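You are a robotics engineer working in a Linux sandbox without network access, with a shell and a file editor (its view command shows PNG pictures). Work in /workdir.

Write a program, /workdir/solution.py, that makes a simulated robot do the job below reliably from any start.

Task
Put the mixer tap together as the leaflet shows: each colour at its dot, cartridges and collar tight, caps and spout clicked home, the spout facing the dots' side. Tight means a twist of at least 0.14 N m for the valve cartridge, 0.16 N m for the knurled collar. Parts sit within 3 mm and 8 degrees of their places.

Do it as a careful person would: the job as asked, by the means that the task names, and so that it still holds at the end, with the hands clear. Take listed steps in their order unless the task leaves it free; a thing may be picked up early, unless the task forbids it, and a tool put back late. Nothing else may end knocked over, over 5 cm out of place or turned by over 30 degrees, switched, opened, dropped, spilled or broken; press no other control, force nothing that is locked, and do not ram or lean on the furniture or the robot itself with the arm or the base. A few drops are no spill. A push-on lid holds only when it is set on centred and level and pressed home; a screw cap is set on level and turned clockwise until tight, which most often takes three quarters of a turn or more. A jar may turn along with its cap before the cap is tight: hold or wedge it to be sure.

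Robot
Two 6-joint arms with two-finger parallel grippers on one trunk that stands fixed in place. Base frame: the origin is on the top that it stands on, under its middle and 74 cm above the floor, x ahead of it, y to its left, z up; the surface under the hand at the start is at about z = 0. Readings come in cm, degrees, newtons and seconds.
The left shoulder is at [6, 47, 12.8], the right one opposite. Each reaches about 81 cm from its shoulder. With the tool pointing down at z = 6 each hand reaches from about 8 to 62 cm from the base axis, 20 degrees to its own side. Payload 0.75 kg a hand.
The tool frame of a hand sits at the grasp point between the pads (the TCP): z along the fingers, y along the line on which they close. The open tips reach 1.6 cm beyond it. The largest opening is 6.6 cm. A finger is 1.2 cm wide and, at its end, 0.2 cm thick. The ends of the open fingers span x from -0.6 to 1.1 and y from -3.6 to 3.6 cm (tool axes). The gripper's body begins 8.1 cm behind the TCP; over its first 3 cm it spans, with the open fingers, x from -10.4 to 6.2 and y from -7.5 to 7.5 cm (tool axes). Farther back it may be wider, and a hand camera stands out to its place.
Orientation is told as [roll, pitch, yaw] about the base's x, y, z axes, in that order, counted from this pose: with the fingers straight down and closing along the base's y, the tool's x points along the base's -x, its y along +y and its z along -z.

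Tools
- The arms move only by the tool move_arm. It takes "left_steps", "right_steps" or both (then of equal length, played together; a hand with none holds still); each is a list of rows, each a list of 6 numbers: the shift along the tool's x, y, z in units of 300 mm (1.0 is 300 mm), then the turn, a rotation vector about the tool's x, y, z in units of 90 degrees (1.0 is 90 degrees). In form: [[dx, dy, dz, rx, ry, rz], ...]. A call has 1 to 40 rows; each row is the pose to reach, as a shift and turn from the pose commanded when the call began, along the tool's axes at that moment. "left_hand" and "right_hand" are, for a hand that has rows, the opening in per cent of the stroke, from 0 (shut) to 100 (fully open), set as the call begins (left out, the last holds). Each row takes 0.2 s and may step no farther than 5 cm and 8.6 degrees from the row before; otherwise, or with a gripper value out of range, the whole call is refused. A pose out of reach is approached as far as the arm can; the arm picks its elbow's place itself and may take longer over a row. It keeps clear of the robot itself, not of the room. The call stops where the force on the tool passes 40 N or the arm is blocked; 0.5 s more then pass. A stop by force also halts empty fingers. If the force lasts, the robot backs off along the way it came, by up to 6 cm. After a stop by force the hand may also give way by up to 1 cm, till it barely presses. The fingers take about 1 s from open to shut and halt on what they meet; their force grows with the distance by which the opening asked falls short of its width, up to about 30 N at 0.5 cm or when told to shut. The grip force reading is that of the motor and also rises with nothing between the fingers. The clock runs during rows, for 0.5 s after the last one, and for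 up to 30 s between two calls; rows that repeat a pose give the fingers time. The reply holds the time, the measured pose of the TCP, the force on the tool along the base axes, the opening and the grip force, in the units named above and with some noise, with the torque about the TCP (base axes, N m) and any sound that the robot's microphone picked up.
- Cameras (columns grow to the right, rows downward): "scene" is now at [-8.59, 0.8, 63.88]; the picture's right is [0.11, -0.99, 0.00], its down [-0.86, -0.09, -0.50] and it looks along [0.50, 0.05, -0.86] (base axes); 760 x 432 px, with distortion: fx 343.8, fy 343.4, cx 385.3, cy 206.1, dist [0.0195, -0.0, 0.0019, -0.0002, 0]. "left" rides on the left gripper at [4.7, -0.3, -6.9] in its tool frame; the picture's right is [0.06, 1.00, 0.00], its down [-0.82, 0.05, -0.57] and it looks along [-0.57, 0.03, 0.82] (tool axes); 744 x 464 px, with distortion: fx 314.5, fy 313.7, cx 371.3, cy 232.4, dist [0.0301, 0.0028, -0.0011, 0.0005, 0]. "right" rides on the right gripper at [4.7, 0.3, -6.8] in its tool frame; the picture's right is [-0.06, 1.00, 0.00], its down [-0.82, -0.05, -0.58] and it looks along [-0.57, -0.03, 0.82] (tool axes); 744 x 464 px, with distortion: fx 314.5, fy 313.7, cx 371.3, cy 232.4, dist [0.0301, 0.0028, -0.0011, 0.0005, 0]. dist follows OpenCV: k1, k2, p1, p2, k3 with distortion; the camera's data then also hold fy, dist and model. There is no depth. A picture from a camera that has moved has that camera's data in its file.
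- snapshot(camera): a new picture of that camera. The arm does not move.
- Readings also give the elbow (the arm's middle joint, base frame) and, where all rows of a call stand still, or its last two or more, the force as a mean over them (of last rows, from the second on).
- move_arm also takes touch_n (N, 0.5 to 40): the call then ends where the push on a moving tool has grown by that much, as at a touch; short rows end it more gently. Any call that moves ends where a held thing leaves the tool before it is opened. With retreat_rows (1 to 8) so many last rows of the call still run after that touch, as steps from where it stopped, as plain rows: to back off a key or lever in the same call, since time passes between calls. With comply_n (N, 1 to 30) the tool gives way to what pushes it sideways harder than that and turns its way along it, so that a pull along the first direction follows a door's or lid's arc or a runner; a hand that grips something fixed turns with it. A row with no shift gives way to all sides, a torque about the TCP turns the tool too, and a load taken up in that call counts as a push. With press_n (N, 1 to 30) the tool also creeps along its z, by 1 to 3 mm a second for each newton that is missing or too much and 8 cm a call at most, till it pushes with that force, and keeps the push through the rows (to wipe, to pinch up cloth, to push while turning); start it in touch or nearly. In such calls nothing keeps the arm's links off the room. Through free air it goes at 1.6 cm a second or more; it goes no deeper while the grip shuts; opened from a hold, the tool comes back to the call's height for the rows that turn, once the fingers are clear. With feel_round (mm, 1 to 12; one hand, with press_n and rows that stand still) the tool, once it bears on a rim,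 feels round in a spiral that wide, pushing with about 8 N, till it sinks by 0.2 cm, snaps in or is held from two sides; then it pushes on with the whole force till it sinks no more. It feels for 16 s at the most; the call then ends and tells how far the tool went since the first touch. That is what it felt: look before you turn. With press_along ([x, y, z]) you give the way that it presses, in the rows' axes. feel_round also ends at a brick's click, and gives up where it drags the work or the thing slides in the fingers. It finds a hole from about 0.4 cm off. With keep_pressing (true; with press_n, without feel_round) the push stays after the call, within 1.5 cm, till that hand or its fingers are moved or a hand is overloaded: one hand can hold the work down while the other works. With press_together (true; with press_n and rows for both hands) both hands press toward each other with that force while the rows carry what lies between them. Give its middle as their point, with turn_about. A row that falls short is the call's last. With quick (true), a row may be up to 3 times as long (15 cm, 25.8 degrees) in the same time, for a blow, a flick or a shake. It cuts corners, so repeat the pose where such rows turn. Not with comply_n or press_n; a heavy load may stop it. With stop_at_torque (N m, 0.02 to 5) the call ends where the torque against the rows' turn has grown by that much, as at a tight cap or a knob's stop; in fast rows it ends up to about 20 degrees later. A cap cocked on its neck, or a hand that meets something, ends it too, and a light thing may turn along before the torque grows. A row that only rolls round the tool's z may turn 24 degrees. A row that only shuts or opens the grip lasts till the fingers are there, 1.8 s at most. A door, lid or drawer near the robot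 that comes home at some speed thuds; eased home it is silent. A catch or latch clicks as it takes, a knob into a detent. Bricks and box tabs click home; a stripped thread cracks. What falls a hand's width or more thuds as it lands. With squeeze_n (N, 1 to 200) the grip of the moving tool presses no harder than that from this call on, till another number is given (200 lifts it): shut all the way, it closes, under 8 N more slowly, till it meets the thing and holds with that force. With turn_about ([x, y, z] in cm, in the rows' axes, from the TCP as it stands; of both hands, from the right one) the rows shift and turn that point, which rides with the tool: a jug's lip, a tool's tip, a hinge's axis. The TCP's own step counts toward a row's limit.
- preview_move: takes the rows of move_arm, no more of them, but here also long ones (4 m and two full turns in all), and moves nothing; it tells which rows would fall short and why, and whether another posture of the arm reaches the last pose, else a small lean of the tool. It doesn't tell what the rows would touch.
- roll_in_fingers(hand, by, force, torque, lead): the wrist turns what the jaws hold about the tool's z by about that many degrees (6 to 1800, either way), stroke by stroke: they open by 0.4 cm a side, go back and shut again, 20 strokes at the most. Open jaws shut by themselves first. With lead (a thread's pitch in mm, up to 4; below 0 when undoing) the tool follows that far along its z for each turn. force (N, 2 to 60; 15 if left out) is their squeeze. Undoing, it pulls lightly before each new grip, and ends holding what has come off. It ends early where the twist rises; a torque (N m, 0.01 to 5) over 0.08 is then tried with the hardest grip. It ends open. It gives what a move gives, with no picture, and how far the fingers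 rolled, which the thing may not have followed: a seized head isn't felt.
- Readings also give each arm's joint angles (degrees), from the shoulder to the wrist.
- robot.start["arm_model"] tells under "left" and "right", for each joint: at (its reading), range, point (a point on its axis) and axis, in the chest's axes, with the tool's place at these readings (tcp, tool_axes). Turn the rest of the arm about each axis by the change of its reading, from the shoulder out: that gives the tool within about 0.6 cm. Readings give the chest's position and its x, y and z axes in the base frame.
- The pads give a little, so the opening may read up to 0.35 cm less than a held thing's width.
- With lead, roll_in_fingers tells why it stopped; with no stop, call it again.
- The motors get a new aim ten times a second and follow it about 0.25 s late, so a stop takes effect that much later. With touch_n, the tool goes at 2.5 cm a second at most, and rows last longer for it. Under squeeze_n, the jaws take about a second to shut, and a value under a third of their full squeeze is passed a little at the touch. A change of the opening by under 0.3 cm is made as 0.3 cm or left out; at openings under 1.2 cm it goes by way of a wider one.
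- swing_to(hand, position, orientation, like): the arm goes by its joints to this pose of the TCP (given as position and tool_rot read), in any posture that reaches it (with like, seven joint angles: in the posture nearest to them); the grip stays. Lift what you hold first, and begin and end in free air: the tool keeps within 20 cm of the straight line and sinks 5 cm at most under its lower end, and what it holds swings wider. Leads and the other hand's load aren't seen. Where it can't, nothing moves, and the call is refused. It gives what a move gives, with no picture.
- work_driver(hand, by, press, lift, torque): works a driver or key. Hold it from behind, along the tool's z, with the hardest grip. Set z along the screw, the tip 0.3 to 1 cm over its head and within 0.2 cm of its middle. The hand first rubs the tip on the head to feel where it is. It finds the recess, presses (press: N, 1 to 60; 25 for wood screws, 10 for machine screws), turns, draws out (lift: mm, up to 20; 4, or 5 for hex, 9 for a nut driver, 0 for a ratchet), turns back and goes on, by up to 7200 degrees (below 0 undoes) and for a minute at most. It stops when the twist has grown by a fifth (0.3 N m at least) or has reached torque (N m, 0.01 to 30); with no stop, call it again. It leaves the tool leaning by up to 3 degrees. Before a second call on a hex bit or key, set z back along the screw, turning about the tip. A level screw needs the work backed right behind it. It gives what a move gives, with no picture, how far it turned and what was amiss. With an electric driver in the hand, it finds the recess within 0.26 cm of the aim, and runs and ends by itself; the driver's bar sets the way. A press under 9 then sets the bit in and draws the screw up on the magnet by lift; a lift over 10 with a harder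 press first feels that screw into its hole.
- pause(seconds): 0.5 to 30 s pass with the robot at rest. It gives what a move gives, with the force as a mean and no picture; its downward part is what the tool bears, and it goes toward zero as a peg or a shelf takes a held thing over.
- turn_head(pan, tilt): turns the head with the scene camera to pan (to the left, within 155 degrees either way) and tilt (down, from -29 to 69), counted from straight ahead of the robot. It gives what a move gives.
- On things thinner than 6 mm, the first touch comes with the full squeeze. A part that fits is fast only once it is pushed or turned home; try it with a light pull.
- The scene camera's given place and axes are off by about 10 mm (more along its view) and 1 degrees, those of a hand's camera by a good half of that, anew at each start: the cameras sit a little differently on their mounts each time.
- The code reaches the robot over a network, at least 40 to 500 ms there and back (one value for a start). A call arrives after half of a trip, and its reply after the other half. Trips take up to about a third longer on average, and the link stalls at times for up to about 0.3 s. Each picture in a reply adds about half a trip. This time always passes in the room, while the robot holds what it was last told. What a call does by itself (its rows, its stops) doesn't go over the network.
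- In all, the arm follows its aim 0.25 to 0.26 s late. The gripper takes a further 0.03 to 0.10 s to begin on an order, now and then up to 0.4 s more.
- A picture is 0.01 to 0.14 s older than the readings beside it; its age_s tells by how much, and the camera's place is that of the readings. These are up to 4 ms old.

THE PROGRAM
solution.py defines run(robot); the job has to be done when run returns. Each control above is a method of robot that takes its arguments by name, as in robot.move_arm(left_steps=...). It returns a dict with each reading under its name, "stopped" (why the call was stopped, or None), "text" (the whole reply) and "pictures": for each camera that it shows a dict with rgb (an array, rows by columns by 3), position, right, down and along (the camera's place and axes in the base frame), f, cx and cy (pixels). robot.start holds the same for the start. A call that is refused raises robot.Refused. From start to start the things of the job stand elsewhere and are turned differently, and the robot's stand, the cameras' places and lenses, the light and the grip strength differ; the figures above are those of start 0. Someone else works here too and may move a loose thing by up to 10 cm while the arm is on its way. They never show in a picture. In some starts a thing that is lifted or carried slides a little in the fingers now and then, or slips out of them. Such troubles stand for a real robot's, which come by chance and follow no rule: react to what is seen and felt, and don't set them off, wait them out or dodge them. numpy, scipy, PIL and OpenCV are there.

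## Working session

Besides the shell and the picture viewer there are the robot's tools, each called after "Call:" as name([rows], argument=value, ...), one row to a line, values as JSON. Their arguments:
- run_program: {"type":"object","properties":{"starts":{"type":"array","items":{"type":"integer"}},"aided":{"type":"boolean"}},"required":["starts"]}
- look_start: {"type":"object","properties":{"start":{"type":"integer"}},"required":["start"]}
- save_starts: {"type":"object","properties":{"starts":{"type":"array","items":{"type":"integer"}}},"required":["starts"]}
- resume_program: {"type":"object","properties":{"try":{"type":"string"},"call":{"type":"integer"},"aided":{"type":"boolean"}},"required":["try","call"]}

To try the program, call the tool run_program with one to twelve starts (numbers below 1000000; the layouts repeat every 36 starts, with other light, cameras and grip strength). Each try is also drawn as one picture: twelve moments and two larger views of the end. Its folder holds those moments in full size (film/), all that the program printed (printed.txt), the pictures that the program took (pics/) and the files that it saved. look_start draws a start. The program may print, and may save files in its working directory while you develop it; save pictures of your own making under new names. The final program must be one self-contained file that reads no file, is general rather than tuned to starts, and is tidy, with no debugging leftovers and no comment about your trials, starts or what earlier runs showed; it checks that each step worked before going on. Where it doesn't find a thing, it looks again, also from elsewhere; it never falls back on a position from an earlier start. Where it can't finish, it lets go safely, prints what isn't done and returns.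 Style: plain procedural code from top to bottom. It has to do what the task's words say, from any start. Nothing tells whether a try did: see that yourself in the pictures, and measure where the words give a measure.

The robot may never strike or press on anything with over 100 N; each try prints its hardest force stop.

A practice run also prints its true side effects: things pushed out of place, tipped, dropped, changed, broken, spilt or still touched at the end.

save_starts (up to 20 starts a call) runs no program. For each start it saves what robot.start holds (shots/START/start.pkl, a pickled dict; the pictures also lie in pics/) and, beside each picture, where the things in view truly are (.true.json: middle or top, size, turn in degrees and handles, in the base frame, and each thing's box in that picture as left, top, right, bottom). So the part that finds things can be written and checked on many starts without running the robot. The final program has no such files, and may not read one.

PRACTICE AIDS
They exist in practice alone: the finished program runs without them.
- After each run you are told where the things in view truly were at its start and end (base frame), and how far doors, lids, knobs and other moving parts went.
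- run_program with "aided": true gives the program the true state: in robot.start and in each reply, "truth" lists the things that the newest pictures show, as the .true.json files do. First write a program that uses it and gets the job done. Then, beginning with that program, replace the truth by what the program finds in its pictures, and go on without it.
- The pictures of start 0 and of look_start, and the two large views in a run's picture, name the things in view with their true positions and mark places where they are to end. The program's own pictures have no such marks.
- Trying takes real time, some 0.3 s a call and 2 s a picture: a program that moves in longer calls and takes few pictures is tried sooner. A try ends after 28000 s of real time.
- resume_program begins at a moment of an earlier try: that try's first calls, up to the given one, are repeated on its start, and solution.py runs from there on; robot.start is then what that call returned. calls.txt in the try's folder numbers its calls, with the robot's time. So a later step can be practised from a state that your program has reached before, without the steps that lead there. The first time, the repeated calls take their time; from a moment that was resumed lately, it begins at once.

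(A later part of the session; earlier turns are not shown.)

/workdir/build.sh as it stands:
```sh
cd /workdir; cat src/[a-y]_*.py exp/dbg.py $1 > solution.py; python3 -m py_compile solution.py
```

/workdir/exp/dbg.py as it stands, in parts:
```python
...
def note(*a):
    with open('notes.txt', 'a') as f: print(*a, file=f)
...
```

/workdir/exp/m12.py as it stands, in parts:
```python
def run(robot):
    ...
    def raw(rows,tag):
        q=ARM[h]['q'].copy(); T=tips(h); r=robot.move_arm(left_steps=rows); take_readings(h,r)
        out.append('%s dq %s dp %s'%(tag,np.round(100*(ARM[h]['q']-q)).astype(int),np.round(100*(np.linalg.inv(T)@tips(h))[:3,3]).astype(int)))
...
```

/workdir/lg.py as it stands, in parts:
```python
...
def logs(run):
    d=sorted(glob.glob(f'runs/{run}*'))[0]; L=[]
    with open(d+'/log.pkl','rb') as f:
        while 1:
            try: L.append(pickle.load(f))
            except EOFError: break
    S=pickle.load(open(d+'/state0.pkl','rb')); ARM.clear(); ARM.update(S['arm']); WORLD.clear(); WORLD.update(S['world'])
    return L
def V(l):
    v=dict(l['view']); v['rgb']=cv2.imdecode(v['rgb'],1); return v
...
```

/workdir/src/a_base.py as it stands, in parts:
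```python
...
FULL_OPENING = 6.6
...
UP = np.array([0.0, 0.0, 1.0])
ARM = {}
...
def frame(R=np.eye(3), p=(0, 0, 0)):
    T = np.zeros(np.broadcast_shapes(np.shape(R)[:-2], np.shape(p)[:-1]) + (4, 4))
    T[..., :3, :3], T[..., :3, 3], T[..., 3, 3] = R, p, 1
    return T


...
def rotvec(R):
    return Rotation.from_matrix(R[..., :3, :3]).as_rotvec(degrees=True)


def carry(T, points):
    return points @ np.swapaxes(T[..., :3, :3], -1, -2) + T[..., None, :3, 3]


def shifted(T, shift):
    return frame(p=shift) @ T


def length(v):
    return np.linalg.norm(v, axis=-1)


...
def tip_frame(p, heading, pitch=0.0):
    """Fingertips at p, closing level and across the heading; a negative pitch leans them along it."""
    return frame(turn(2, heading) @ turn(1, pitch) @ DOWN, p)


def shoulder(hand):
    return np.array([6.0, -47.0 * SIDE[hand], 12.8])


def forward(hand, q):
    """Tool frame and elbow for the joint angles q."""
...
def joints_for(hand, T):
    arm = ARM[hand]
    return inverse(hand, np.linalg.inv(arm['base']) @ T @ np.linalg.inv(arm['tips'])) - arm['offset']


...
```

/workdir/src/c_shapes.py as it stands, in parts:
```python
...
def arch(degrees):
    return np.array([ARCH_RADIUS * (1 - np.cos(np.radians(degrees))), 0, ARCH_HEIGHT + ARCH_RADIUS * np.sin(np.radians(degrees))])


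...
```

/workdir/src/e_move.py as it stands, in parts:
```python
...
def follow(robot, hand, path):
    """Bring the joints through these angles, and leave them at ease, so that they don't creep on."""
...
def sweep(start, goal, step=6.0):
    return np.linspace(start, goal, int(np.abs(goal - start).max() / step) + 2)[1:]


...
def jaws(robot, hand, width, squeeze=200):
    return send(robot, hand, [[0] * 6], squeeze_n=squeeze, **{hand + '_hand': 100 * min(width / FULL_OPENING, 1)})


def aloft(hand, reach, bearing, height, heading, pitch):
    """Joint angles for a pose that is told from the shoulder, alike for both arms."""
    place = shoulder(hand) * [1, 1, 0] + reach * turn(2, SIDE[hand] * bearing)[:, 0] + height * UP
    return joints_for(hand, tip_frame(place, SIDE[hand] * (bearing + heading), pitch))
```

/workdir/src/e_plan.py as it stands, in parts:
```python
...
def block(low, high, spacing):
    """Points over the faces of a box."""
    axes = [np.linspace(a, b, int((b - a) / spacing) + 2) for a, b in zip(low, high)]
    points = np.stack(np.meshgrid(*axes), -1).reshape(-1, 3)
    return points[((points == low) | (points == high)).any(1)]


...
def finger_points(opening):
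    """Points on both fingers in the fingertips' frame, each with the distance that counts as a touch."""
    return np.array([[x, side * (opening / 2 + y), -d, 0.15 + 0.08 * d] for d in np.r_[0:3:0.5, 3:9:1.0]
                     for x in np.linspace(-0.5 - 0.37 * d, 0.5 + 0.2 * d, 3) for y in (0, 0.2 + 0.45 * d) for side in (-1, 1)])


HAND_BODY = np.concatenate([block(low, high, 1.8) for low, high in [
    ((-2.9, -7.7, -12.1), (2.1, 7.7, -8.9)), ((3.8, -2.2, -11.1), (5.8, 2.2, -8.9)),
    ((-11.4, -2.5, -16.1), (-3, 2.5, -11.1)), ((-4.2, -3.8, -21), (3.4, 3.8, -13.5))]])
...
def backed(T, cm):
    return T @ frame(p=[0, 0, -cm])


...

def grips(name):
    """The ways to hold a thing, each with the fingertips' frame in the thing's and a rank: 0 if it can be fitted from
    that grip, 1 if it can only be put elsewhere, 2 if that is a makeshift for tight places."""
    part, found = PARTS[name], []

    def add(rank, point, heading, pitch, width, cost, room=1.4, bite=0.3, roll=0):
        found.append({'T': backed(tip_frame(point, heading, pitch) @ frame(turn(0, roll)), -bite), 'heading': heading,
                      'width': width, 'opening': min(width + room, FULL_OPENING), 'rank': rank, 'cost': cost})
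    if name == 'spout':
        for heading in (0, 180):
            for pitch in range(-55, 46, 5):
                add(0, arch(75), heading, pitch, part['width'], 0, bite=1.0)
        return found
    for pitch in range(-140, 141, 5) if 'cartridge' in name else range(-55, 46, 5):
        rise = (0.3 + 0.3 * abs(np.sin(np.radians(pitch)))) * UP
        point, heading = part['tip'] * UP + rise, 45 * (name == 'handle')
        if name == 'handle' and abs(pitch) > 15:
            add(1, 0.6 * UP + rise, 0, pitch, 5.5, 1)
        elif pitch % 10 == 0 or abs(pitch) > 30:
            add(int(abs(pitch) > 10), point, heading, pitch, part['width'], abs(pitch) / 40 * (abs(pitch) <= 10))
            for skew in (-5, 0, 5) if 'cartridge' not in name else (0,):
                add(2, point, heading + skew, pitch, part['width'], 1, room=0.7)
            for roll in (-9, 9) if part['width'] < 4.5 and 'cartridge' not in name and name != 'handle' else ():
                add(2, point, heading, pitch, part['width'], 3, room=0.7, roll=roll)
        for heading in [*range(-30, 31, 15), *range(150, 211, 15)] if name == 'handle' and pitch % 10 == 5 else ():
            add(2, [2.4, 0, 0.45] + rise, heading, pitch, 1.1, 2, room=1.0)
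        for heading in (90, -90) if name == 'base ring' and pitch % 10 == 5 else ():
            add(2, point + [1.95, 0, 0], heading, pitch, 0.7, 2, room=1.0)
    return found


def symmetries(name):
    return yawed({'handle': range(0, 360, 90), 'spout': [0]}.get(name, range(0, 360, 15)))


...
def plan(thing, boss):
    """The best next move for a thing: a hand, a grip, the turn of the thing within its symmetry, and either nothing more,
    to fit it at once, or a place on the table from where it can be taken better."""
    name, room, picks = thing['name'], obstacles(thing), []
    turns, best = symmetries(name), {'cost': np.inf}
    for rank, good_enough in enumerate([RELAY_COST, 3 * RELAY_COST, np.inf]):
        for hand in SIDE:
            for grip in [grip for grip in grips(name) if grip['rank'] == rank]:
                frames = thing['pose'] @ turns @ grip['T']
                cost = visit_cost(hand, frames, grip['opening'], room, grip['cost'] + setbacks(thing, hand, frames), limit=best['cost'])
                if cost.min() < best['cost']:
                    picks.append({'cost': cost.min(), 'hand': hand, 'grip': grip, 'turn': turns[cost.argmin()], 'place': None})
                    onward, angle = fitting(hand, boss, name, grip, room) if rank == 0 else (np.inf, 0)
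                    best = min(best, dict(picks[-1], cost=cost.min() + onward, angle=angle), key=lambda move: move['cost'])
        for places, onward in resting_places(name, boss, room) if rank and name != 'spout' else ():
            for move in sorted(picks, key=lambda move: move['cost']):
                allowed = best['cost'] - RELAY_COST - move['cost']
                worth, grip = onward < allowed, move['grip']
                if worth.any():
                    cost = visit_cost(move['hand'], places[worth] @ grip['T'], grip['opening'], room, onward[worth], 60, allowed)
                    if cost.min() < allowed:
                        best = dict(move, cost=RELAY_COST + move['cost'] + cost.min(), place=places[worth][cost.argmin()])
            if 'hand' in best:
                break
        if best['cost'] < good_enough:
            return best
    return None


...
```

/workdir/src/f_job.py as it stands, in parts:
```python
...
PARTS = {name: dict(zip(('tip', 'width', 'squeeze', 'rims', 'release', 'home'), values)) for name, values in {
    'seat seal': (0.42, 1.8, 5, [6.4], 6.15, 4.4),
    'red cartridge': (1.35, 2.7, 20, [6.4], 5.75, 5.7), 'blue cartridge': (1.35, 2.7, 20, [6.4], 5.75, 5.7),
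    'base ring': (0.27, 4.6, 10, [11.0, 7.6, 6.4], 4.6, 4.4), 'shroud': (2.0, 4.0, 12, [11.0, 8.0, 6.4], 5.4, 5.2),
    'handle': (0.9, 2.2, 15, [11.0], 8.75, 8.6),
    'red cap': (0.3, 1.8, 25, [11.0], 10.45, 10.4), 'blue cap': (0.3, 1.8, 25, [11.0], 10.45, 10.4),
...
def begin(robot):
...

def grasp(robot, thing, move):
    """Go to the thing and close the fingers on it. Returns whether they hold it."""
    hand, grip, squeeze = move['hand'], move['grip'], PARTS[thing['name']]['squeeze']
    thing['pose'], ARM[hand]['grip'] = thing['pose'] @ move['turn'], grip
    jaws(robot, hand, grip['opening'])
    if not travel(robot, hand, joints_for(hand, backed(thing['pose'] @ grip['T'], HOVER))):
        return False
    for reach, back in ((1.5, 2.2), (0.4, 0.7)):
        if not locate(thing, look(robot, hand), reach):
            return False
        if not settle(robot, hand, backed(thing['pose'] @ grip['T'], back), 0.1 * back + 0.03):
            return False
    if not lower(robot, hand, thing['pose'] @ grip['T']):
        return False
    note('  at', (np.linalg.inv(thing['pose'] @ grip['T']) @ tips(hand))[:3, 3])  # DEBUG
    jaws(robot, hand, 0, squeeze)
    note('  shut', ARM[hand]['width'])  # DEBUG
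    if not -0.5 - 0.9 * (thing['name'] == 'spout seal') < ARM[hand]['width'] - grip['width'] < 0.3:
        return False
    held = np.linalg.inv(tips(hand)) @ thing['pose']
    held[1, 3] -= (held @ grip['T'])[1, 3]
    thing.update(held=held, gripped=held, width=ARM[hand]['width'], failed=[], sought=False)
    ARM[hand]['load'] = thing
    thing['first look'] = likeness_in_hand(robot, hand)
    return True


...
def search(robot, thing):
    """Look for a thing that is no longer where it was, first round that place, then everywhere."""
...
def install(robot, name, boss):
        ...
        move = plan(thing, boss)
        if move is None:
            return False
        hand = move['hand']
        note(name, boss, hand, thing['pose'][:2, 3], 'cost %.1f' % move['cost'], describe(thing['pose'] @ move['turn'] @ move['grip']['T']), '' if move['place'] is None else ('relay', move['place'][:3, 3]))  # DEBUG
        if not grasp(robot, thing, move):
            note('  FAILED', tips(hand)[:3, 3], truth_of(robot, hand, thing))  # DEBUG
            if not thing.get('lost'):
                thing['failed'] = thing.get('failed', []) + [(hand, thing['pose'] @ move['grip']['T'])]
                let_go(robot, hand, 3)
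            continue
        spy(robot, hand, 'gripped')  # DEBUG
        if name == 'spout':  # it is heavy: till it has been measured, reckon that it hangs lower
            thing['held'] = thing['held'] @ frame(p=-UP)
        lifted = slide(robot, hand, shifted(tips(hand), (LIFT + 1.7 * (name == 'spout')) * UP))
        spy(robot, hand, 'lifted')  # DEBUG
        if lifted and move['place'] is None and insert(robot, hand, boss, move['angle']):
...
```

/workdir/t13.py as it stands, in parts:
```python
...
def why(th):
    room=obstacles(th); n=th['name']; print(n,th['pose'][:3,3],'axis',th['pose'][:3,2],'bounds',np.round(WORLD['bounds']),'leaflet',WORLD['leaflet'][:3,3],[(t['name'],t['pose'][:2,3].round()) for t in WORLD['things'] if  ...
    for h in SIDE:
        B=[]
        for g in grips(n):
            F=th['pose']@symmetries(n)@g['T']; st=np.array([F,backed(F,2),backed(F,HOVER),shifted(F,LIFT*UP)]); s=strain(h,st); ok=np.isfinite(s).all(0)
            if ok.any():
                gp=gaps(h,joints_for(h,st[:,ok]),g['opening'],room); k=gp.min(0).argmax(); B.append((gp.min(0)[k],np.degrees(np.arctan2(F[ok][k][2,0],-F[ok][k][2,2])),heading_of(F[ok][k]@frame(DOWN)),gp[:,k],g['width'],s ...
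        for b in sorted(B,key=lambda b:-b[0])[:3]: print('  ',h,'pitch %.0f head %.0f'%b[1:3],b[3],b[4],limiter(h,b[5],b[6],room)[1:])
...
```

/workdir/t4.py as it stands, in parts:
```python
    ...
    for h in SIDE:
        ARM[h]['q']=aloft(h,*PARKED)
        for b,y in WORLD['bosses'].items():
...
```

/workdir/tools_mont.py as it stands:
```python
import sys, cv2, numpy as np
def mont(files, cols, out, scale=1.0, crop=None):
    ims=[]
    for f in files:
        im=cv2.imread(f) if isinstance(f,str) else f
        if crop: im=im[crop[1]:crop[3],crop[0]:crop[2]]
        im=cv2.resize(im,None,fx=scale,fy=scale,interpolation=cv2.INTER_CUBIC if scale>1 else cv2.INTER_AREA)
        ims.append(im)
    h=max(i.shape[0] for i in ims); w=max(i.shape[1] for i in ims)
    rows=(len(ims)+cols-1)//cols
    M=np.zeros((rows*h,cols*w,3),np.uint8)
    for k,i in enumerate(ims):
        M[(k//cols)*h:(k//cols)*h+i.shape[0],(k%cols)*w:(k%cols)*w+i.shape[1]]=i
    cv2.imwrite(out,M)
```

```bash
cd /workdir && python3 - <<'E'
p='src/e_plan.py'; s=open(p).read()
old=s[s.index("def grips(name):"):s.index("def symmetries(name):")]
new='''def grips(name):
    """The ways to hold a thing, each with the fingertips' frame in the thing's and a rank: 0 if it can be fitted from
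    that grip, 1 if it can only be put elsewhere, 2 if that is a makeshift for tight places. A hand that comes down
    to one side of a thing draws it over as the fingers shut."""
    part, found = PARTS[name], []

    def add(rank, point, heading, pitch, width, cost, room=1.4, bite=0.3, aside=0.0):
        T = backed(tip_frame(point, heading, pitch), -bite)
        found.append({'T': T, 'approach': T @ frame(p=[0, aside, 0]), 'heading': heading, 'width': width, 'rank': rank,
                      'opening': min(width + room + 2 * abs(aside), FULL_OPENING), 'cost': cost})
    if name == 'spout':
        for heading in (0, 180):
            for pitch in range(-55, 46, 5):
                add(0, arch(75), heading, pitch, part['width'], 0, bite=1.0)
        return found
    for pitch in range(-140, 141, 5) if 'cartridge' in name else range(-55, 46, 5):
        rise = (0.3 + 0.3 * abs(np.sin(np.radians(pitch)))) * UP
        point, heading, spare = part['tip'] * UP + rise, 45 * (name == 'handle'), (FULL_OPENING - part['width'] - 0.8) / 2
        if name == 'handle' and abs(pitch) > 15:
            add(1, 0.6 * UP + rise, 0, pitch, 5.5, 1)
        elif pitch % 10 == 0 or abs(pitch) > 30:
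            add(int(abs(pitch) > 10), point, heading, pitch, part['width'], abs(pitch) / 40 * (abs(pitch) <= 10))
            for skew in (0,) if 'cartridge' in name else (-5, 0, 5):
                for aside in (0,) if name == 'handle' or abs(pitch) < 40 else (0, -spare, spare):
                    add(2, point, heading + skew, pitch, part['width'], 1 + abs(aside), room=0.8, aside=aside)
        for heading in [*range(-30, 31, 15), *range(150, 211, 15)] if name == 'handle' and pitch % 10 == 5 else ():
            add(2, [2.4, 0, 0.45] + rise, heading, pitch, 1.1, 2, room=1.0)
        for heading in (90, -90) if name == 'base ring' and pitch % 10 == 5 else ():
            add(2, point + [1.95, 0, 0], heading, pitch, 0.7, 2, room=1.0)
    return found


'''
s=s.replace(old,new)
s=s.replace("frames = thing['pose'] @ turns @ grip['T']","frames = thing['pose'] @ turns @ grip['approach']")
open(p,'w').write(s)
p='src/f_job.py'; s=open(p).read()
a=s.index("def grasp("); b=s.index("    jaws(robot, hand, 0, squeeze)")
s=s[:a]+s[a:b].replace("grip['T']","grip['approach']")+s[b:]
s=s.replace("[(hand, thing['pose'] @ move['grip']['T'])]","[(hand, thing['pose'] @ move['grip']['approach'])]")
open(p,'w').write(s)
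E
sed -i "s/@symmetries(n)@g\['T'\]/@symmetries(n)@g['approach']/" t13.py; python3 t13.py; sed -i "s/    for h in SIDE:\n        ARM\[h\]\['q'\]=aloft//; s/ARM\[h\]\['q'\]=aloft(h,\*PARKED)/ARM[h].update(q=aloft(h,*PARKED),load=None)/" t4.py; (python3 t4.py 0 & python3 t4.py 1; wait)
```

```text
1 handle right 6.4 2 1.1 -66/15/0 [ 18. -32.] 1.5s
2 red cartridge left 18.5 1 2.7 73/-0/0 [44.4  5.9] 2.0s
7 handle right 10.6 2 1.1 -156/-45/0 [ 49.2 -32. ] 0.4s
9 bush right 7.0 1 2.5 120/-45/0 [18.  20.8] 0.9s
blue cap [-0.3  35.98  0.  ] axis [0. 0. 1.] bounds [66. 69. 62.] leaflet [47.85 16.06  0.  ] []
   left pitch -55 head 145 [-0.44 -0.19  1.48 -0.31] 1.8 ('body', array([ 7.4, 37.3,  8.4]))
   left pitch -50 head 140 [-0.41 -0.42 -0.28 -0.48] 1.8 ('fing', array([11. , 38.6,  7.2]))
   left pitch -50 head 140 [-0.49 -0.48  1.24 -0.43] 1.8 ('body', array([ 9.4, 37.8,  9.5]))
2 17s redge:l-0(18)l-50l0 bldge:l0(14)l40r0 shoud:l10!-0.1,0.2 spout:r-15 h180 z13 r-40/-40(2)
1 18s redge:l5(14)l-50l10 bldge:l35(13)r0 blcap:l-10!-0.1,0.5r0 spout:r-5 h180 z13 r-10/-10(0)
3 18s redge:l-45(10)l0 bldge:l5(14)l40r0 baing:l10!0.4,0.4 spout:r-15 h180 z13 r-50/-50(2)
4 22s redge:l-10(14)l-50l0 bldge:l5(14)l-50l0 hadle:l-50(10)l0 blcap:NONE[-0. 36.] spout:l-35 h0 z14 l-30/-30(0)
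6 12s redge:l-45l10 bldge:l-50(11)r0 baing:r0!0.0,0.2 spout:r-15 h180 z13 r-40/-40(1)
5 22s redge:l5(18)r-50l0 bldge:l10(16)!-0.1,1.3r-50l0!1.1,-0.0 spout:r-35 h180 z14!-0.1,0.8 l-60/-60(0)
8 13s redge:l35l0 bldge:l35(11)r0 spout:r-15 h180 z13 r-33/-50(5) l-17/-17(1)
15 14s redge:l0 bldge:l35r0 stner:l0!0.4,0.4 spout:r-15 h180 z13 r-40/-40(2)
7 23s redge:r35(10)l0 bldge:l35(12)r0 hadle:r-45(11)r10 blcap:l-20!0.3,1.6r0 stner:l20l0!-0.3,1.8 spout:r-5 h180 z13 r-10/-10(0)
9 13s redge:l5(14)l40l0 bldge:l40r0 spout:r-15 h180 z13 r-40/-40(1)
```

```bash
cd /workdir && grep -l preview_move exp/*.py; grep -n -B8 -A8 "preview_move" exp/$(grep -l preview_move exp/*.py | tail -1 | xargs basename) | head -60; ls runs/029* runs/030* -d; head -c 1500 runs/030*/printed.txt
```

```text
exp/m13.py
1-def run(robot):
2-    begin(robot)
3-    for h in SIDE:
4-        def prev(qs,tag):
5-            c=ARM[h]['command']; steps=np.linalg.inv(forward(h,c)[0])@forward(h,np.array(qs))[0]
6:            try: r=robot.preview_move(**{h+'_steps':np.c_[steps[:,:3,3]/30,rotvec(steps)/90].tolist()}); t=r['text']
7-            except Exception as e: t='EXC '+str(e)
8-            note(h,tag,t)
9-        follow(robot,h,sweep(ARM[h]['q'],aloft(h,28,60,20,0,0)))
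10-        for r,z in ((28,20),(18,1),(24,1),(34,1)):
11-            prev([aloft(h,r,az,z,0,0) for az in range(61,178,3)],(r,z))
12-        for az in (85,100,120,140): prev([aloft(h,20,az,1,0,0)],('single',az))
13-        prev([aloft(h,28,az,20,0,0) for az in range(60,-100,-5)],'neg')
14-        follow(robot,h,sweep(ARM[h]['q'],aloft(h,*PARKED)))
runs/029_start0
runs/030_start0
```

```bash
cd /workdir && cat > exp/m18.py <<'E'

def run(robot):
    begin(robot); h='left'
    follow(robot,h,sweep(ARM[h]['q'],aloft(h,28,60,20,0,0)))
    P=np.array([-0.3,36,0.85])
    for p in (-57,-52,-47):
      for hd in range(125,160,5):
        for aside in (0,-2,2):
            T=backed(tip_frame(P,hd,p),-.3)@frame(p=[0,aside,0]); q=joints_for(h,T)
            if q[0]>78 or q[0]<66: continue
            qs=[joints_for(h,shifted(backed(T,9),8*UP)),joints_for(h,backed(T,9))]+[joints_for(h,backed(T,b)) for b in (6,4,3,2,1,0)]
            c=ARM[h]['command']; steps=np.linalg.inv(forward(h,c)[0])@forward(h,np.array(qs))[0]
            try: t=robot.preview_move(**{h+'_steps':np.c_[steps[:,:3,3]/30,rotvec(steps)/90].tolist()})['text']
            except Exception as e: t='EXC '+str(e)
            B=carry(T,HAND_BODY); d=length((B-shoulder(h))[:,:2])
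            note(p,hd,aside,'q',q.round(),'d %.1f'%d.min(),t[:330].replace('\n',' '))
E
sh build.sh exp/m18.py
```

```text
(no output)
```

Call:
run_program(starts=[4], aided=true)

```text
start 4: the program ran to its end; ended at 13 s after 39 calls; force stops 0; side effects: none; picture: runs/043_start4/film.png
truly, at the start (base frame, cm): seat seal middle [16.6, 29.8, 0.4], turned 30.0 degrees; base ring middle [19.7, 60.2, 0.4], turned 13.0 degrees; valve shroud middle [12.1, 15.4, 1.7], turned 166.0 degrees; cross handle middle [36.0, 57.5, 0.8], turned 43.0 degrees; seat seal middle [42.9, 7.1, 0.4], turned 109.0 degrees; base ring middle [12.8, -12.6, 0.4], turned 43.0 degrees; valve shroud middle [30.4, -22.6, 1.7], turned -63.0 degrees; cross handle middle [1.5, 11.2, 0.8], turned -141.0 degrees; flow strainer middle [21.4, 11.5, 0.4], turned 141.0 degrees; spout bush middle [39.9, 16.5, 0.7], turned 162.0 degrees; spout seal middle [39.5, 32.7, 0.4], turned -53.0 degrees; valve cartridge middle [25.5, 41.9, 1.4], turned 176.0 degrees; index cap middle [13.2, 3.5, 0.6], turned 100.0 degrees; valve cartridge middle [49.3, 53.8, 1.4], turned -14.0 degrees; index cap middle [-0.6, 36.0, 0.6], turned 68.0 degrees; knurled collar middle [23.7, 50.5, 0.9], turned 100.0 degrees
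truly, at the end (base frame, cm): seat seal middle [16.6, 29.8, 0.4], turned 30.0 degrees; base ring middle [19.7, 60.2, 0.4], turned 13.0 degrees; valve shroud middle [12.1, 15.4, 1.7], turned 166.0 degrees; cross handle middle [36.0, 57.5, 0.8], turned 43.0 degrees; seat seal middle [42.9, 7.1, 0.4], turned 109.0 degrees; base ring middle [12.8, -12.6, 0.4], turned 43.0 degrees; valve shroud middle [30.4, -22.6, 1.7], turned -63.0 degrees; cross handle middle [1.5, 11.2, 0.8], turned -141.0 degrees; flow strainer middle [21.4, 11.5, 0.4], turned 141.0 degrees; spout bush middle [39.9, 16.5, 0.7], turned 162.0 degrees; spout seal middle [39.5, 32.7, 0.4], turned -53.0 degrees; valve cartridge middle [25.5, 41.9, 1.4], turned 176.0 degrees; index cap middle [13.2, 3.5, 0.6], turned 100.0 degrees; valve cartridge middle [49.3, 53.8, 1.4], turned -14.0 degrees; index cap middle [-0.6, 36.0, 0.6], turned 68.0 degrees; knurled collar middle [23.7, 50.5, 0.9], turned 100.0 degrees
```

```bash
cd /workdir && cut -c1-330 runs/043_start4/notes.txt | awk 'NR<=2 || 1' | sed 's/left_steps//; s/  */ /g' | cut -c1-230 | head -40
```

```text
-57 125 -2 q [ 77. 14. 143. 19. 78. -171.] d 10.8 left hand would fall short: row 4, 5, 6, 7, 8 (row 4: the arm would meet the robot's body; short by 1.1 cm and 0.0 degrees; no clear posture reaches the last pose from here)
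-57 130 -2 q [ 74. 14. 144. 21. 77. -171.] d 10.2 left hand would fall short: row 4, 5, 6, 7, 8 (row 4: the arm would meet the robot's body; short by 1.9 cm and 0.0 degrees; no clear posture reaches the last pose from here)
-57 135 0 q [ 75. 14. 144. 26. 77. -169.] d 10.0 left hand would fall short: row 4, 5, 6, 7, 8 (row 4: the arm would meet the robot's body; short by 1.2 cm and 0.0 degrees; no clear posture reaches the last pose from here)
-57 135 -2 q [ 71. 13. 146. 22. 76. -171.] d 9.3 left hand would fall short: row 3, 4, 5, 6, 7, 8 (row 3: the arm would meet the robot's body; short by 0.8 cm and 0.0 degrees; no clear posture reaches the last pose from here)
-57 140 0 q [ 72. 13. 146. 27. 76. -168.] d 9.2 left hand would fall short: row 4, 5, 6, 7, 8 (row 4: the arm would meet the robot's body; short by 2.0 cm and 0.0 degrees; no clear posture reaches the last pose from here)
-57 140 -2 q [ 68. 12. 148. 24. 75. -170.] d 8.4 left hand would fall short: row 3, 4, 5, 6, 7, 8 (row 3: the arm would meet the robot's body; short by 1.3 cm and 0.0 degrees; no clear posture reaches the last pose from here)
-57 140 2 q [ 76. 14. 143. 31. 76. -167.] d 10.4 left hand would fall short: row 6, 7, 8 (row 6: the arm would meet the robot's body; short by 0.6 cm and 0.0 degrees; no clear posture reaches the last pose from here)
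-57 145 0 q [ 69. 12. 147. 29. 74. -168.] d 8.4 left hand would fall short: row 3, 4, 5, 6, 7, 8 (row 3: the arm would meet the robot's body; short by 0.6 cm and 0.0 degrees; no clear posture reaches the last pose from here)
-57 145 2 q [ 73. 13. 145. 32. 75. -166.] d 9.7 left hand would fall short: row 5, 6, 7, 8 (row 5: the arm would meet the robot's body; short by 0.5 cm and 0.0 degrees; no clear posture reaches the last pose from here)
-57 150 2 q [ 70. 13. 147. 34. 74. -166.] d 9.0 left hand would fall short: row 5, 6, 7, 8 (row 5: the arm would meet the robot's body; short by 1.3 cm and 0.0 degrees; no clear posture reaches the last pose from here)
-57 155 2 q [ 66. 12. 148. 36. 73. -166.] d 8.3 left hand would fall short: row 4, 5, 6, 7, 8 (row 4: the arm would meet the robot's body; short by 1.2 cm and 0.0 degrees; no clear posture reaches the last pose from here)
-52 130 -2 q [ 75. 9. 146. 20. 75. -169.] d 9.4 left hand would fall short: row 3, 4, 5, 6, 7, 8 (row 3: the arm would meet the robot's body; short by 0.4 cm and 0.0 degrees; no clear posture reaches the last pose from here)
-52 135 0 q [ 77. 9. 146. 25. 74. -167.] d 9.5 left hand would fall short: row 4, 5, 6, 7, 8 (row 4: the arm would meet the robot's body; short by 1.6 cm and 0.0 degrees; no clear posture reaches the last pose from here)
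-52 135 -2 q [ 72. 8. 148. 22. 74. -169.] d 8.7 left hand would fall short: row 3, 4, 5, 6, 7, 8 (row 3: the arm would meet the robot's body; short by 1.2 cm and 0.0 degrees; no clear posture reaches the last pose from here)
-52 140 0 q [ 74. 8. 147. 27. 73. -166.] d 8.7 left hand would fall short: row 4, 5, 6, 7, 8 (row 4: the arm would meet the robot's body; short by 2.4 cm and 0.0 degrees; no clear posture reaches the last pose from here)
-52 140 -2 q [ 69. 7. 150. 24. 73. -168.] d 7.8 left hand would fall short: row 3, 4, 5, 6, 7, 8 (row 3: the arm would meet the robot's body; short by 1.8 cm and 0.0 degrees; no clear posture reaches the last pose from here)
-52 140 2 q [ 78. 10. 145. 30. 73. -164.] d 9.9 left hand would fall short: row 6, 7, 8 (row 6: the arm would meet the robot's body; short by 1.0 cm and 0.0 degrees; no clear posture reaches the last pose from here)
-52 145 0 q [ 71. 7. 149. 29. 72. -166.] d 7.9 left hand would fall short: row 3, 4, 5, 6, 7, 8 (row 3: the arm would meet the robot's body; short by 1.2 cm and 0.0 degrees; no clear posture reaches the last pose from here)
-52 145 -2 q [ 66. 6. 151. 25. 72. -168.] d 6.8 left hand would fall short: row 3, 4, 5, 6, 7, 8 (row 3: the arm would meet the robot's body; short by 2.7 cm and 0.0 degrees; no clear posture reaches the last pose from here)
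-52 145 2 q [ 75. 9. 147. 32. 72. -164.] d 9.3 left hand would fall short: row 5, 6, 7, 8 (row 5: the arm would meet the robot's body; short by 1.1 cm and 0.0 degrees; no clear posture reaches the last pose from here)
-52 150 0 q [ 67. 6. 151. 30. 71. -166.] d 7.1 left hand would fall short: row 3, 4, 5, 6, 7, 8 (row 3: the arm would meet the robot's body; short by 2.0 cm and 0.0 degrees; no clear posture reaches the last pose from here)
-52 150 2 q [ 72. 8. 148. 34. 71. -164.] d 8.6 left hand would fall short: row 4, 5, 6, 7, 8 (row 4: the arm would meet the robot's body; short by 0.8 cm and 0.0 degrees; no clear posture reaches the last pose from here)
-52 155 2 q [ 68. 7. 150. 35. 70. -163.] d 8.0 left hand would fall short: row 4, 5, 6, 7, 8 (row 4: the arm would meet the robot's body; short by 1.8 cm and 0.0 degrees; no clear posture reaches the last pose from here)
-47 130 -2 q [ 77. 4. 148. 20. 72. -167.] d 8.7 left hand would fall short: row 3, 4, 5, 6, 7, 8 (row 3: the arm would meet the robot's body; short by 0.9 cm and 0.0 degrees; no clear posture reaches the last pose from here)
-47 135 -2 q [ 74. 3. 150. 22. 71. -167.] d 8.0 left hand would fall short: row 3, 4, 5, 6, 7, 8 (row 3: the arm would meet the robot's body; short by 1.7 cm and 0.0 degrees; no clear posture reaches the last pose from here)
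-47 140 0 q [ 75. 4. 149. 27. 70. -164.] d 8.1 left hand would fall short: row 3, 4, 5, 6, 7, 8 (row 3: the arm would meet the robot's body; short by 0.8 cm and 0.0 degrees; no clear posture reaches the last pose from here)
-47 140 -2 q [ 71. 2. 151. 23. 71. -166.] d 7.1 left hand would fall short: row 3, 4, 5, 6, 7, 8 (row 3: the arm would meet the robot's body; short by 2.4 cm and 0.0 degrees; no clear posture reaches the last pose from here)
-47 145 0 q [ 73. 3. 151. 28. 69. -163.] d 7.4 left hand would fall short: row 3, 4, 5, 6, 7, 8 (row 3: the arm would meet the robot's body; short by 1.7 cm and 0.0 degrees; no clear posture reaches the last pose from here)
-47 145 -2 q [ 68. 1. 153. 25. 70. -165.] d 6.2 left hand would fall short: row 2, 3, 4, 5, 6, 7, 8 (row 2: the arm would meet the robot's body; short by 1.7 cm and 0.0 degrees; no clear posture reaches the last pose from here)
-47 145 2 q [ 77. 4. 148. 31. 69. -161.] d 8.8 left hand would fall short: row 4, 5, 6, 7, 8 (row 4: the arm would meet the robot's body; short by 0.8 cm and 0.0 degrees; no clear posture reaches the last pose from here)
-47 150 0 q [ 70. 2. 152. 30. 68. -163.] d 6.6 left hand would fall short: row 3, 4, 5, 6, 7, 8 (row 3: the arm would meet the robot's body; short by 2.6 cm and 0.0 degrees; no clear posture reaches the last pose from here)
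-47 150 2 q [ 74. 3. 150. 33. 68. -160.] d 8.2 left hand would fall short: row 4, 5, 6, 7, 8 (row 4: the arm would meet the robot's body; short by 1.6 cm and 0.0 degrees; no clear posture reaches the last pose from here)
-47 155 0 q [ 67. 0. 154. 32. 68. -162.] d 5.9 left hand would fall short: row 2, 3, 4, 5, 6, 7, 8 (row 2: the arm would meet the robot's body; short by 2.2 cm and 0.0 degrees; no clear posture reaches the last pose from here)
-47 155 2 q [ 71. 2. 151. 35. 67. -160.] d 7.7 left hand would fall short: row 3, 4, 5, 6, 7, 8 (row 3: the arm would meet the robot's body; short by 0.5 cm and 0.0 degrees; no clear posture reaches the last pose from here)
```

```bash
cd /workdir && cp runs/043_start4/notes.txt tmp/guard_open.txt && sed -i "s/    P=np.array/    jaws(robot,h,2.6)\n    P=np.array/" exp/m18.py && sh build.sh exp/m18.py
```

```text
(no output)
```

Call:
run_program(starts=[4], aided=true)

```text
start 4: the program ran to its end; ended at 14 s after 40 calls; force stops 0; side effects: none; picture: runs/044_start4/film.png
truly, at the start (base frame, cm): seat seal middle [16.6, 29.8, 0.4], turned 30.0 degrees; base ring middle [19.7, 60.2, 0.4], turned 13.0 degrees; valve shroud middle [12.1, 15.4, 1.7], turned 166.0 degrees; cross handle middle [36.0, 57.5, 0.8], turned 43.0 degrees; seat seal middle [42.9, 7.1, 0.4], turned 109.0 degrees; base ring middle [12.8, -12.6, 0.4], turned 43.0 degrees; valve shroud middle [30.4, -22.6, 1.7], turned -63.0 degrees; cross handle middle [1.5, 11.2, 0.8], turned -141.0 degrees; flow strainer middle [21.4, 11.5, 0.4], turned 141.0 degrees; spout bush middle [39.9, 16.5, 0.7], turned 162.0 degrees; spout seal middle [39.5, 32.7, 0.4], turned -53.0 degrees; valve cartridge middle [25.5, 41.9, 1.4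], turned 176.0 degrees; index cap middle [13.2, 3.5, 0.6], turned 100.0 degrees; valve cartridge middle [49.3, 53.8, 1.4], turned -14.0 degrees; index cap middle [-0.6, 36.0, 0.6], turned 68.0 degrees; knurled collar middle [23.7, 50.5, 0.9], turned 100.0 degrees
truly, at the end (base frame, cm): seat seal middle [16.6, 29.8, 0.4], turned 30.0 degrees; base ring middle [19.7, 60.2, 0.4], turned 13.0 degrees; valve shroud middle [12.1, 15.4, 1.7], turned 166.0 degrees; cross handle middle [36.0, 57.5, 0.8], turned 43.0 degrees; seat seal middle [42.9, 7.1, 0.4], turned 109.0 degrees; base ring middle [12.8, -12.6, 0.4], turned 43.0 degrees; valve shroud middle [30.4, -22.6, 1.7], turned -63.0 degrees; cross handle middle [1.5, 11.2, 0.8], turned -141.0 degrees; flow strainer middle [21.4, 11.5, 0.4], turned 141.0 degrees; spout bush middle [39.9, 16.5, 0.7], turned 162.0 degrees; spout seal middle [39.5, 32.7, 0.4], turned -53.0 degrees; valve cartridge middle [25.5, 41.9, 1.4], turned 176.0 degrees; index cap middle [13.2, 3.5, 0.6], turned 100.0 degrees; valve cartridge middle [49.3, 53.8, 1.4], turned -14.0 degrees; index cap middle [-0.6, 36.0, 0.6], turned 68.0 degrees; knurled collar middle [23.7, 50.5, 0.9], turned 100.0 degrees
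```

```bash
cd /workdir && python3 - <<'E'
import re
B={1:12,2:9,3:6,4:4,5:3,6:2,7:1,8:0}
def rd(f):
    o=[]
    for l in open(f):
        m=re.search(r'\(row (\d): (.*?); short by ([\d.]+)',l); o.append((l.split(' q ')[0],l.split(' d ')[1][:4],(B[int(m[1])]+float(m[3])) if m else 0))
    return o
print(' | '.join('%s d%s %.1f>%.1f'%(a[0],a[1],a[2],b[2]) for a,b in zip(rd('tmp/guard_open.txt'),rd('runs/044_start4/notes.txt'))))
E
```

```text
-57 125 -2 d10.8 5.1>3.8 | -57 130 -2 d10.2 5.9>4.5 | -57 135 0 d10.0 5.2>2.0 | -57 135 -2 d9.3  6.8>5.2 | -57 140 0 d9.2  6.0>2.6 | -57 140 -2 d8.4  7.3>6.0 | -57 140 2 d10.4 2.6>0.0 | -57 145 0 d8.4  6.6>3.5 | -57 145 2 d9.7  3.5>0.0 | -57 150 2 d9.0  4.3>1.0 | -57 155 2 d8.3  5.2>2.8 | -52 130 -2 d9.4  6.4>4.8 | -52 135 0 d9.5  5.6>2.4 | -52 135 -2 d8.7  7.2>5.6 | -52 140 0 d8.7  6.4>3.0 | -52 140 -2 d7.8  7.8>6.4 | -52 140 2 d9.9  3.0>0.8 | -52 145 0 d7.9  7.2>4.1 | -52 145 -2 d6.8  8.7>7.2 | -52 145 2 d9.3  4.1>1.0 | -52 150 0 d7.1  8.0>4.8 | -52 150 2 d8.6  4.8>1.6 | -52 155 2 d8.0  5.8>2.2 | -47 130 -2 d8.7  6.9>5.3 | -47 135 -2 d8.0  7.7>6.1 | -47 140 0 d8.1  6.8>3.8 | -47 140 -2 d7.1  8.4>6.8 | -47 145 0 d7.4  7.7>4.8 | -47 145 -2 d6.2  10.7>7.7 | -47 145 2 d8.8  4.8>1.4 | -47 150 0 d6.6  8.6>5.6 | -47 150 2 d8.2  5.6>1.7 | -47 155 0 d5.9  11.2>6.5 | -47 155 2 d7.7  6.5>3.0
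```

```bash
cd /workdir && ls runs/044_start4/film runs/044_start4/pics | head -30; ls runs/042_start0/pics | tail -8
```

```text
runs/044_start4/film:
00_0s.png
01_0s.png
02_6s.png
03_6s.png
04_6s.png
05_6s.png
06_11s.png
07_11s.png
08_11s.png
09_11s.png
10_14s.png
11_14s.png

runs/044_start4/pics:
000_left.json
000_left.png
000_right.json
000_right.png
000_scene.json
000_scene.png
1096_left.json
1096_left.png
1099_scene.json
1099_scene.png
1110_left.json
1110_left.png
1111_scene.json
1111_scene.png
```

```bash
cd /workdir && python3 - <<'E'
from dev import *
import json
d='runs/042_start0/pics/'
import os
fs=sorted(f for f in os.listdir(d) if f.endswith('png')); print(fs)
E
python3 -c "
from tools_mont import mont
mont(['runs/044_start4/film/11_14s.png','runs/043_start4/film/11_13s.png'],2,'tmp/m.png',1)"; ls runs/043_start4/film
```

```text
['1034_left.png', '1038_right.png', '1040_right.png', '1046_right.png', '1047_scene.png', '1049_scene.png', '1053_scene.png', '1057_left.png', '1060_left.png', '1063_scene.png', '1069_right.png', '1073_right.png', '1076_right.png', '1080_right.png', '1085_right.png', '1086_scene.png', '1090_left.png', '1092_left.png', '1096_left.png', '1099_scene.png', '1110_left.png', '1111_scene.png']
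00_0s.png
01_0s.png
02_6s.png
03_6s.png
04_6s.png
05_6s.png
06_11s.png
07_11s.png
08_11s.png
09_11s.png
10_13s.png
11_13s.png
```

```bash
cd /workdir && python3 - <<'E'
from lg import *
L=logs('042_start0'); 
W=[l for l in L if l['tag']=='watch'][::2]; H=[l for l in L if l['tag']=='held']
ims=[]
for l in W:
    v=V(l); im=v['rgb'][:,:,::-1].copy(); ims.append(im[::-1,::-1])
im=cv2.imread('runs/042_start0/pics/1063_scene.png'); ims.append(cv2.resize(im[60:290,200:580],(744,464),interpolation=cv2.INTER_CUBIC))
mont(ims[1:],2,'tmp/m.png',1)
E
```

```text
(no output)
```

View /workdir/tmp/m.png

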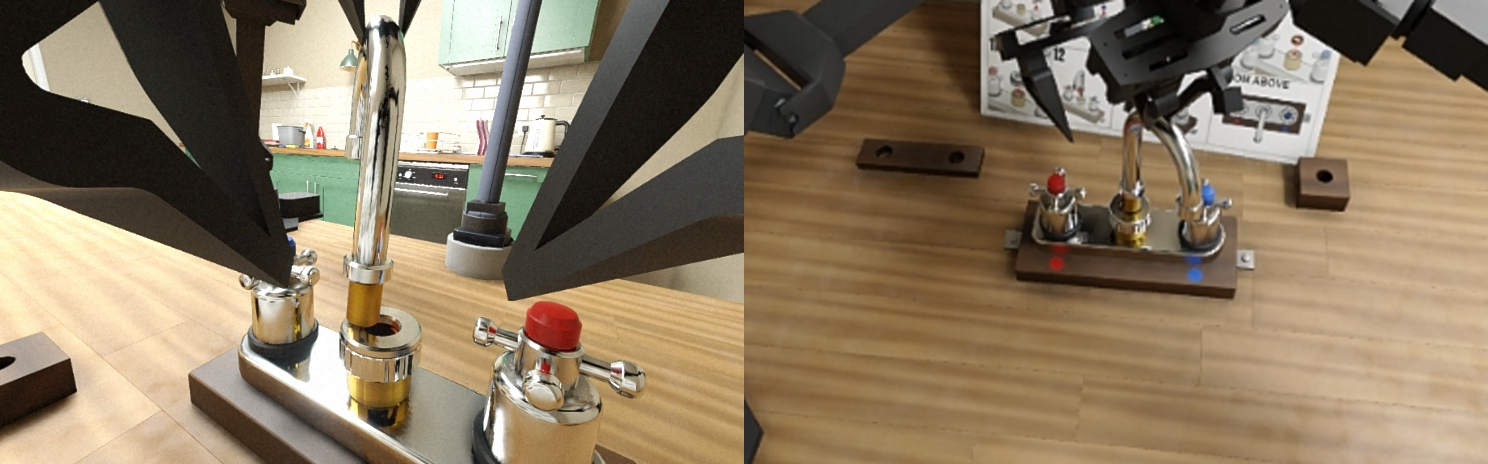

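```bash
cd /workdir && cat > t19.py <<'E'
from t13 import *
import re
B={1:12,2:9,3:6,4:4,5:3,6:2,7:1,8:0}
for f,op in (('tmp/guard_open.txt',6.6),('runs/044_start4/notes.txt',2.6)):
    o=[]
    for l in open(f):
        m=re.search(r'\(row (\d): (.*?); short by ([\d.]+)',l); p,hd,a=map(float,l.split()[:3]); b=(B[int(m[1])]+float(m[3])) if m else None
        if b is None or b>9: continue
        T=backed(backed(tip_frame(np.array([-.3,36,.85]),hd,p),-.3)@frame(p=[0,a,0]),b)
        def rad(P): return length((carry(T,P)-shoulder('left'))[:,:2])
        F=finger_points(op); car=np.array([[x,s*(op/2+4.2),z] for x in(-2.9,2.1) for s in(-1,1) for z in(-9.7,-12.1)])
        o.append([a,p,hd,rad(F[:,:3]).min(),rad(F[:,:3])[F[:,2]>-.1].min(),rad(car).min(),rad(block((-2.9,-5.2,-12.1),(2.1,5.2,-8.9),1)).min()])
    o=np.array(o); print(op); print(o[np.lexsort(o.T[2::-1])][::2])
E
python3 t19.py
```

```text
6.6
[[ -2.   -57.   125.    10.93  10.93  16.1   15.89]
 [ -2.   -57.   135.    10.85  10.85  15.57  15.5 ]
 [ -2.   -52.   130.    10.94  10.94  15.23  15.16]
 [ -2.   -52.   140.    10.5   10.5   14.33  14.39]
 [ -2.   -47.   130.    10.93  10.93  14.52  14.52]
 [ -2.   -47.   140.    10.49  10.49  13.61  13.75]
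 [  0.   -57.   140.    11.23  11.23  14.46  14.82]
 [  0.   -52.   135.    11.31  11.31  14.17  14.54]
 [  0.   -52.   145.    11.05  11.08  13.46  13.95]
 [  0.   -47.   140.    11.1   11.18  13.1   13.63]
 [  0.   -47.   150.    10.64  10.84  12.37  13.01]
 [  2.   -57.   145.    11.15  11.68  12.6   13.54]
 [  2.   -57.   155.    10.7   11.47  11.96  12.99]
 [  2.   -52.   145.    11.08  11.77  12.28  13.29]
 [  2.   -52.   155.    10.54  11.52  11.59  12.7 ]
 [  2.   -47.   150.    10.6   11.74  11.54  12.7 ]]
2.6
[[ -2.   -57.   125.    11.34  11.34  15.41  14.84]
 [ -2.   -57.   135.    11.29  11.29  14.77  14.24]
 [ -2.   -52.   130.    11.34  11.34  14.47  13.96]
 [ -2.   -52.   140.    11.22  11.23  13.84  13.36]
 [ -2.   -47.   130.    11.39  11.39  13.87  13.41]
 [ -2.   -47.   140.    11.1   11.18  13.1   12.68]
 [  0.   -57.   135.    11.35  11.63  13.16  12.75]
 [  0.   -57.   145.    11.15  11.68  12.6   12.23]
 [  0.   -52.   140.    11.1   11.7   12.38  12.05]
 [  0.   -52.   150.    10.77  11.65  11.86  11.56]
 [  0.   -47.   145.    10.91  11.86  11.92  11.64]
 [  0.   -47.   155.    10.26  11.56  11.16  10.92]
 [  2.   -57.   155.    11.19  13.15  11.88  11.7 ]
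 [  2.   -52.   145.    11.19  13.2   11.85  11.7 ]
 [  2.   -52.   155.    10.59  13.13  11.09  11.  ]
 [  2.   -47.   150.    10.61  13.2   11.07  11.01]]
```

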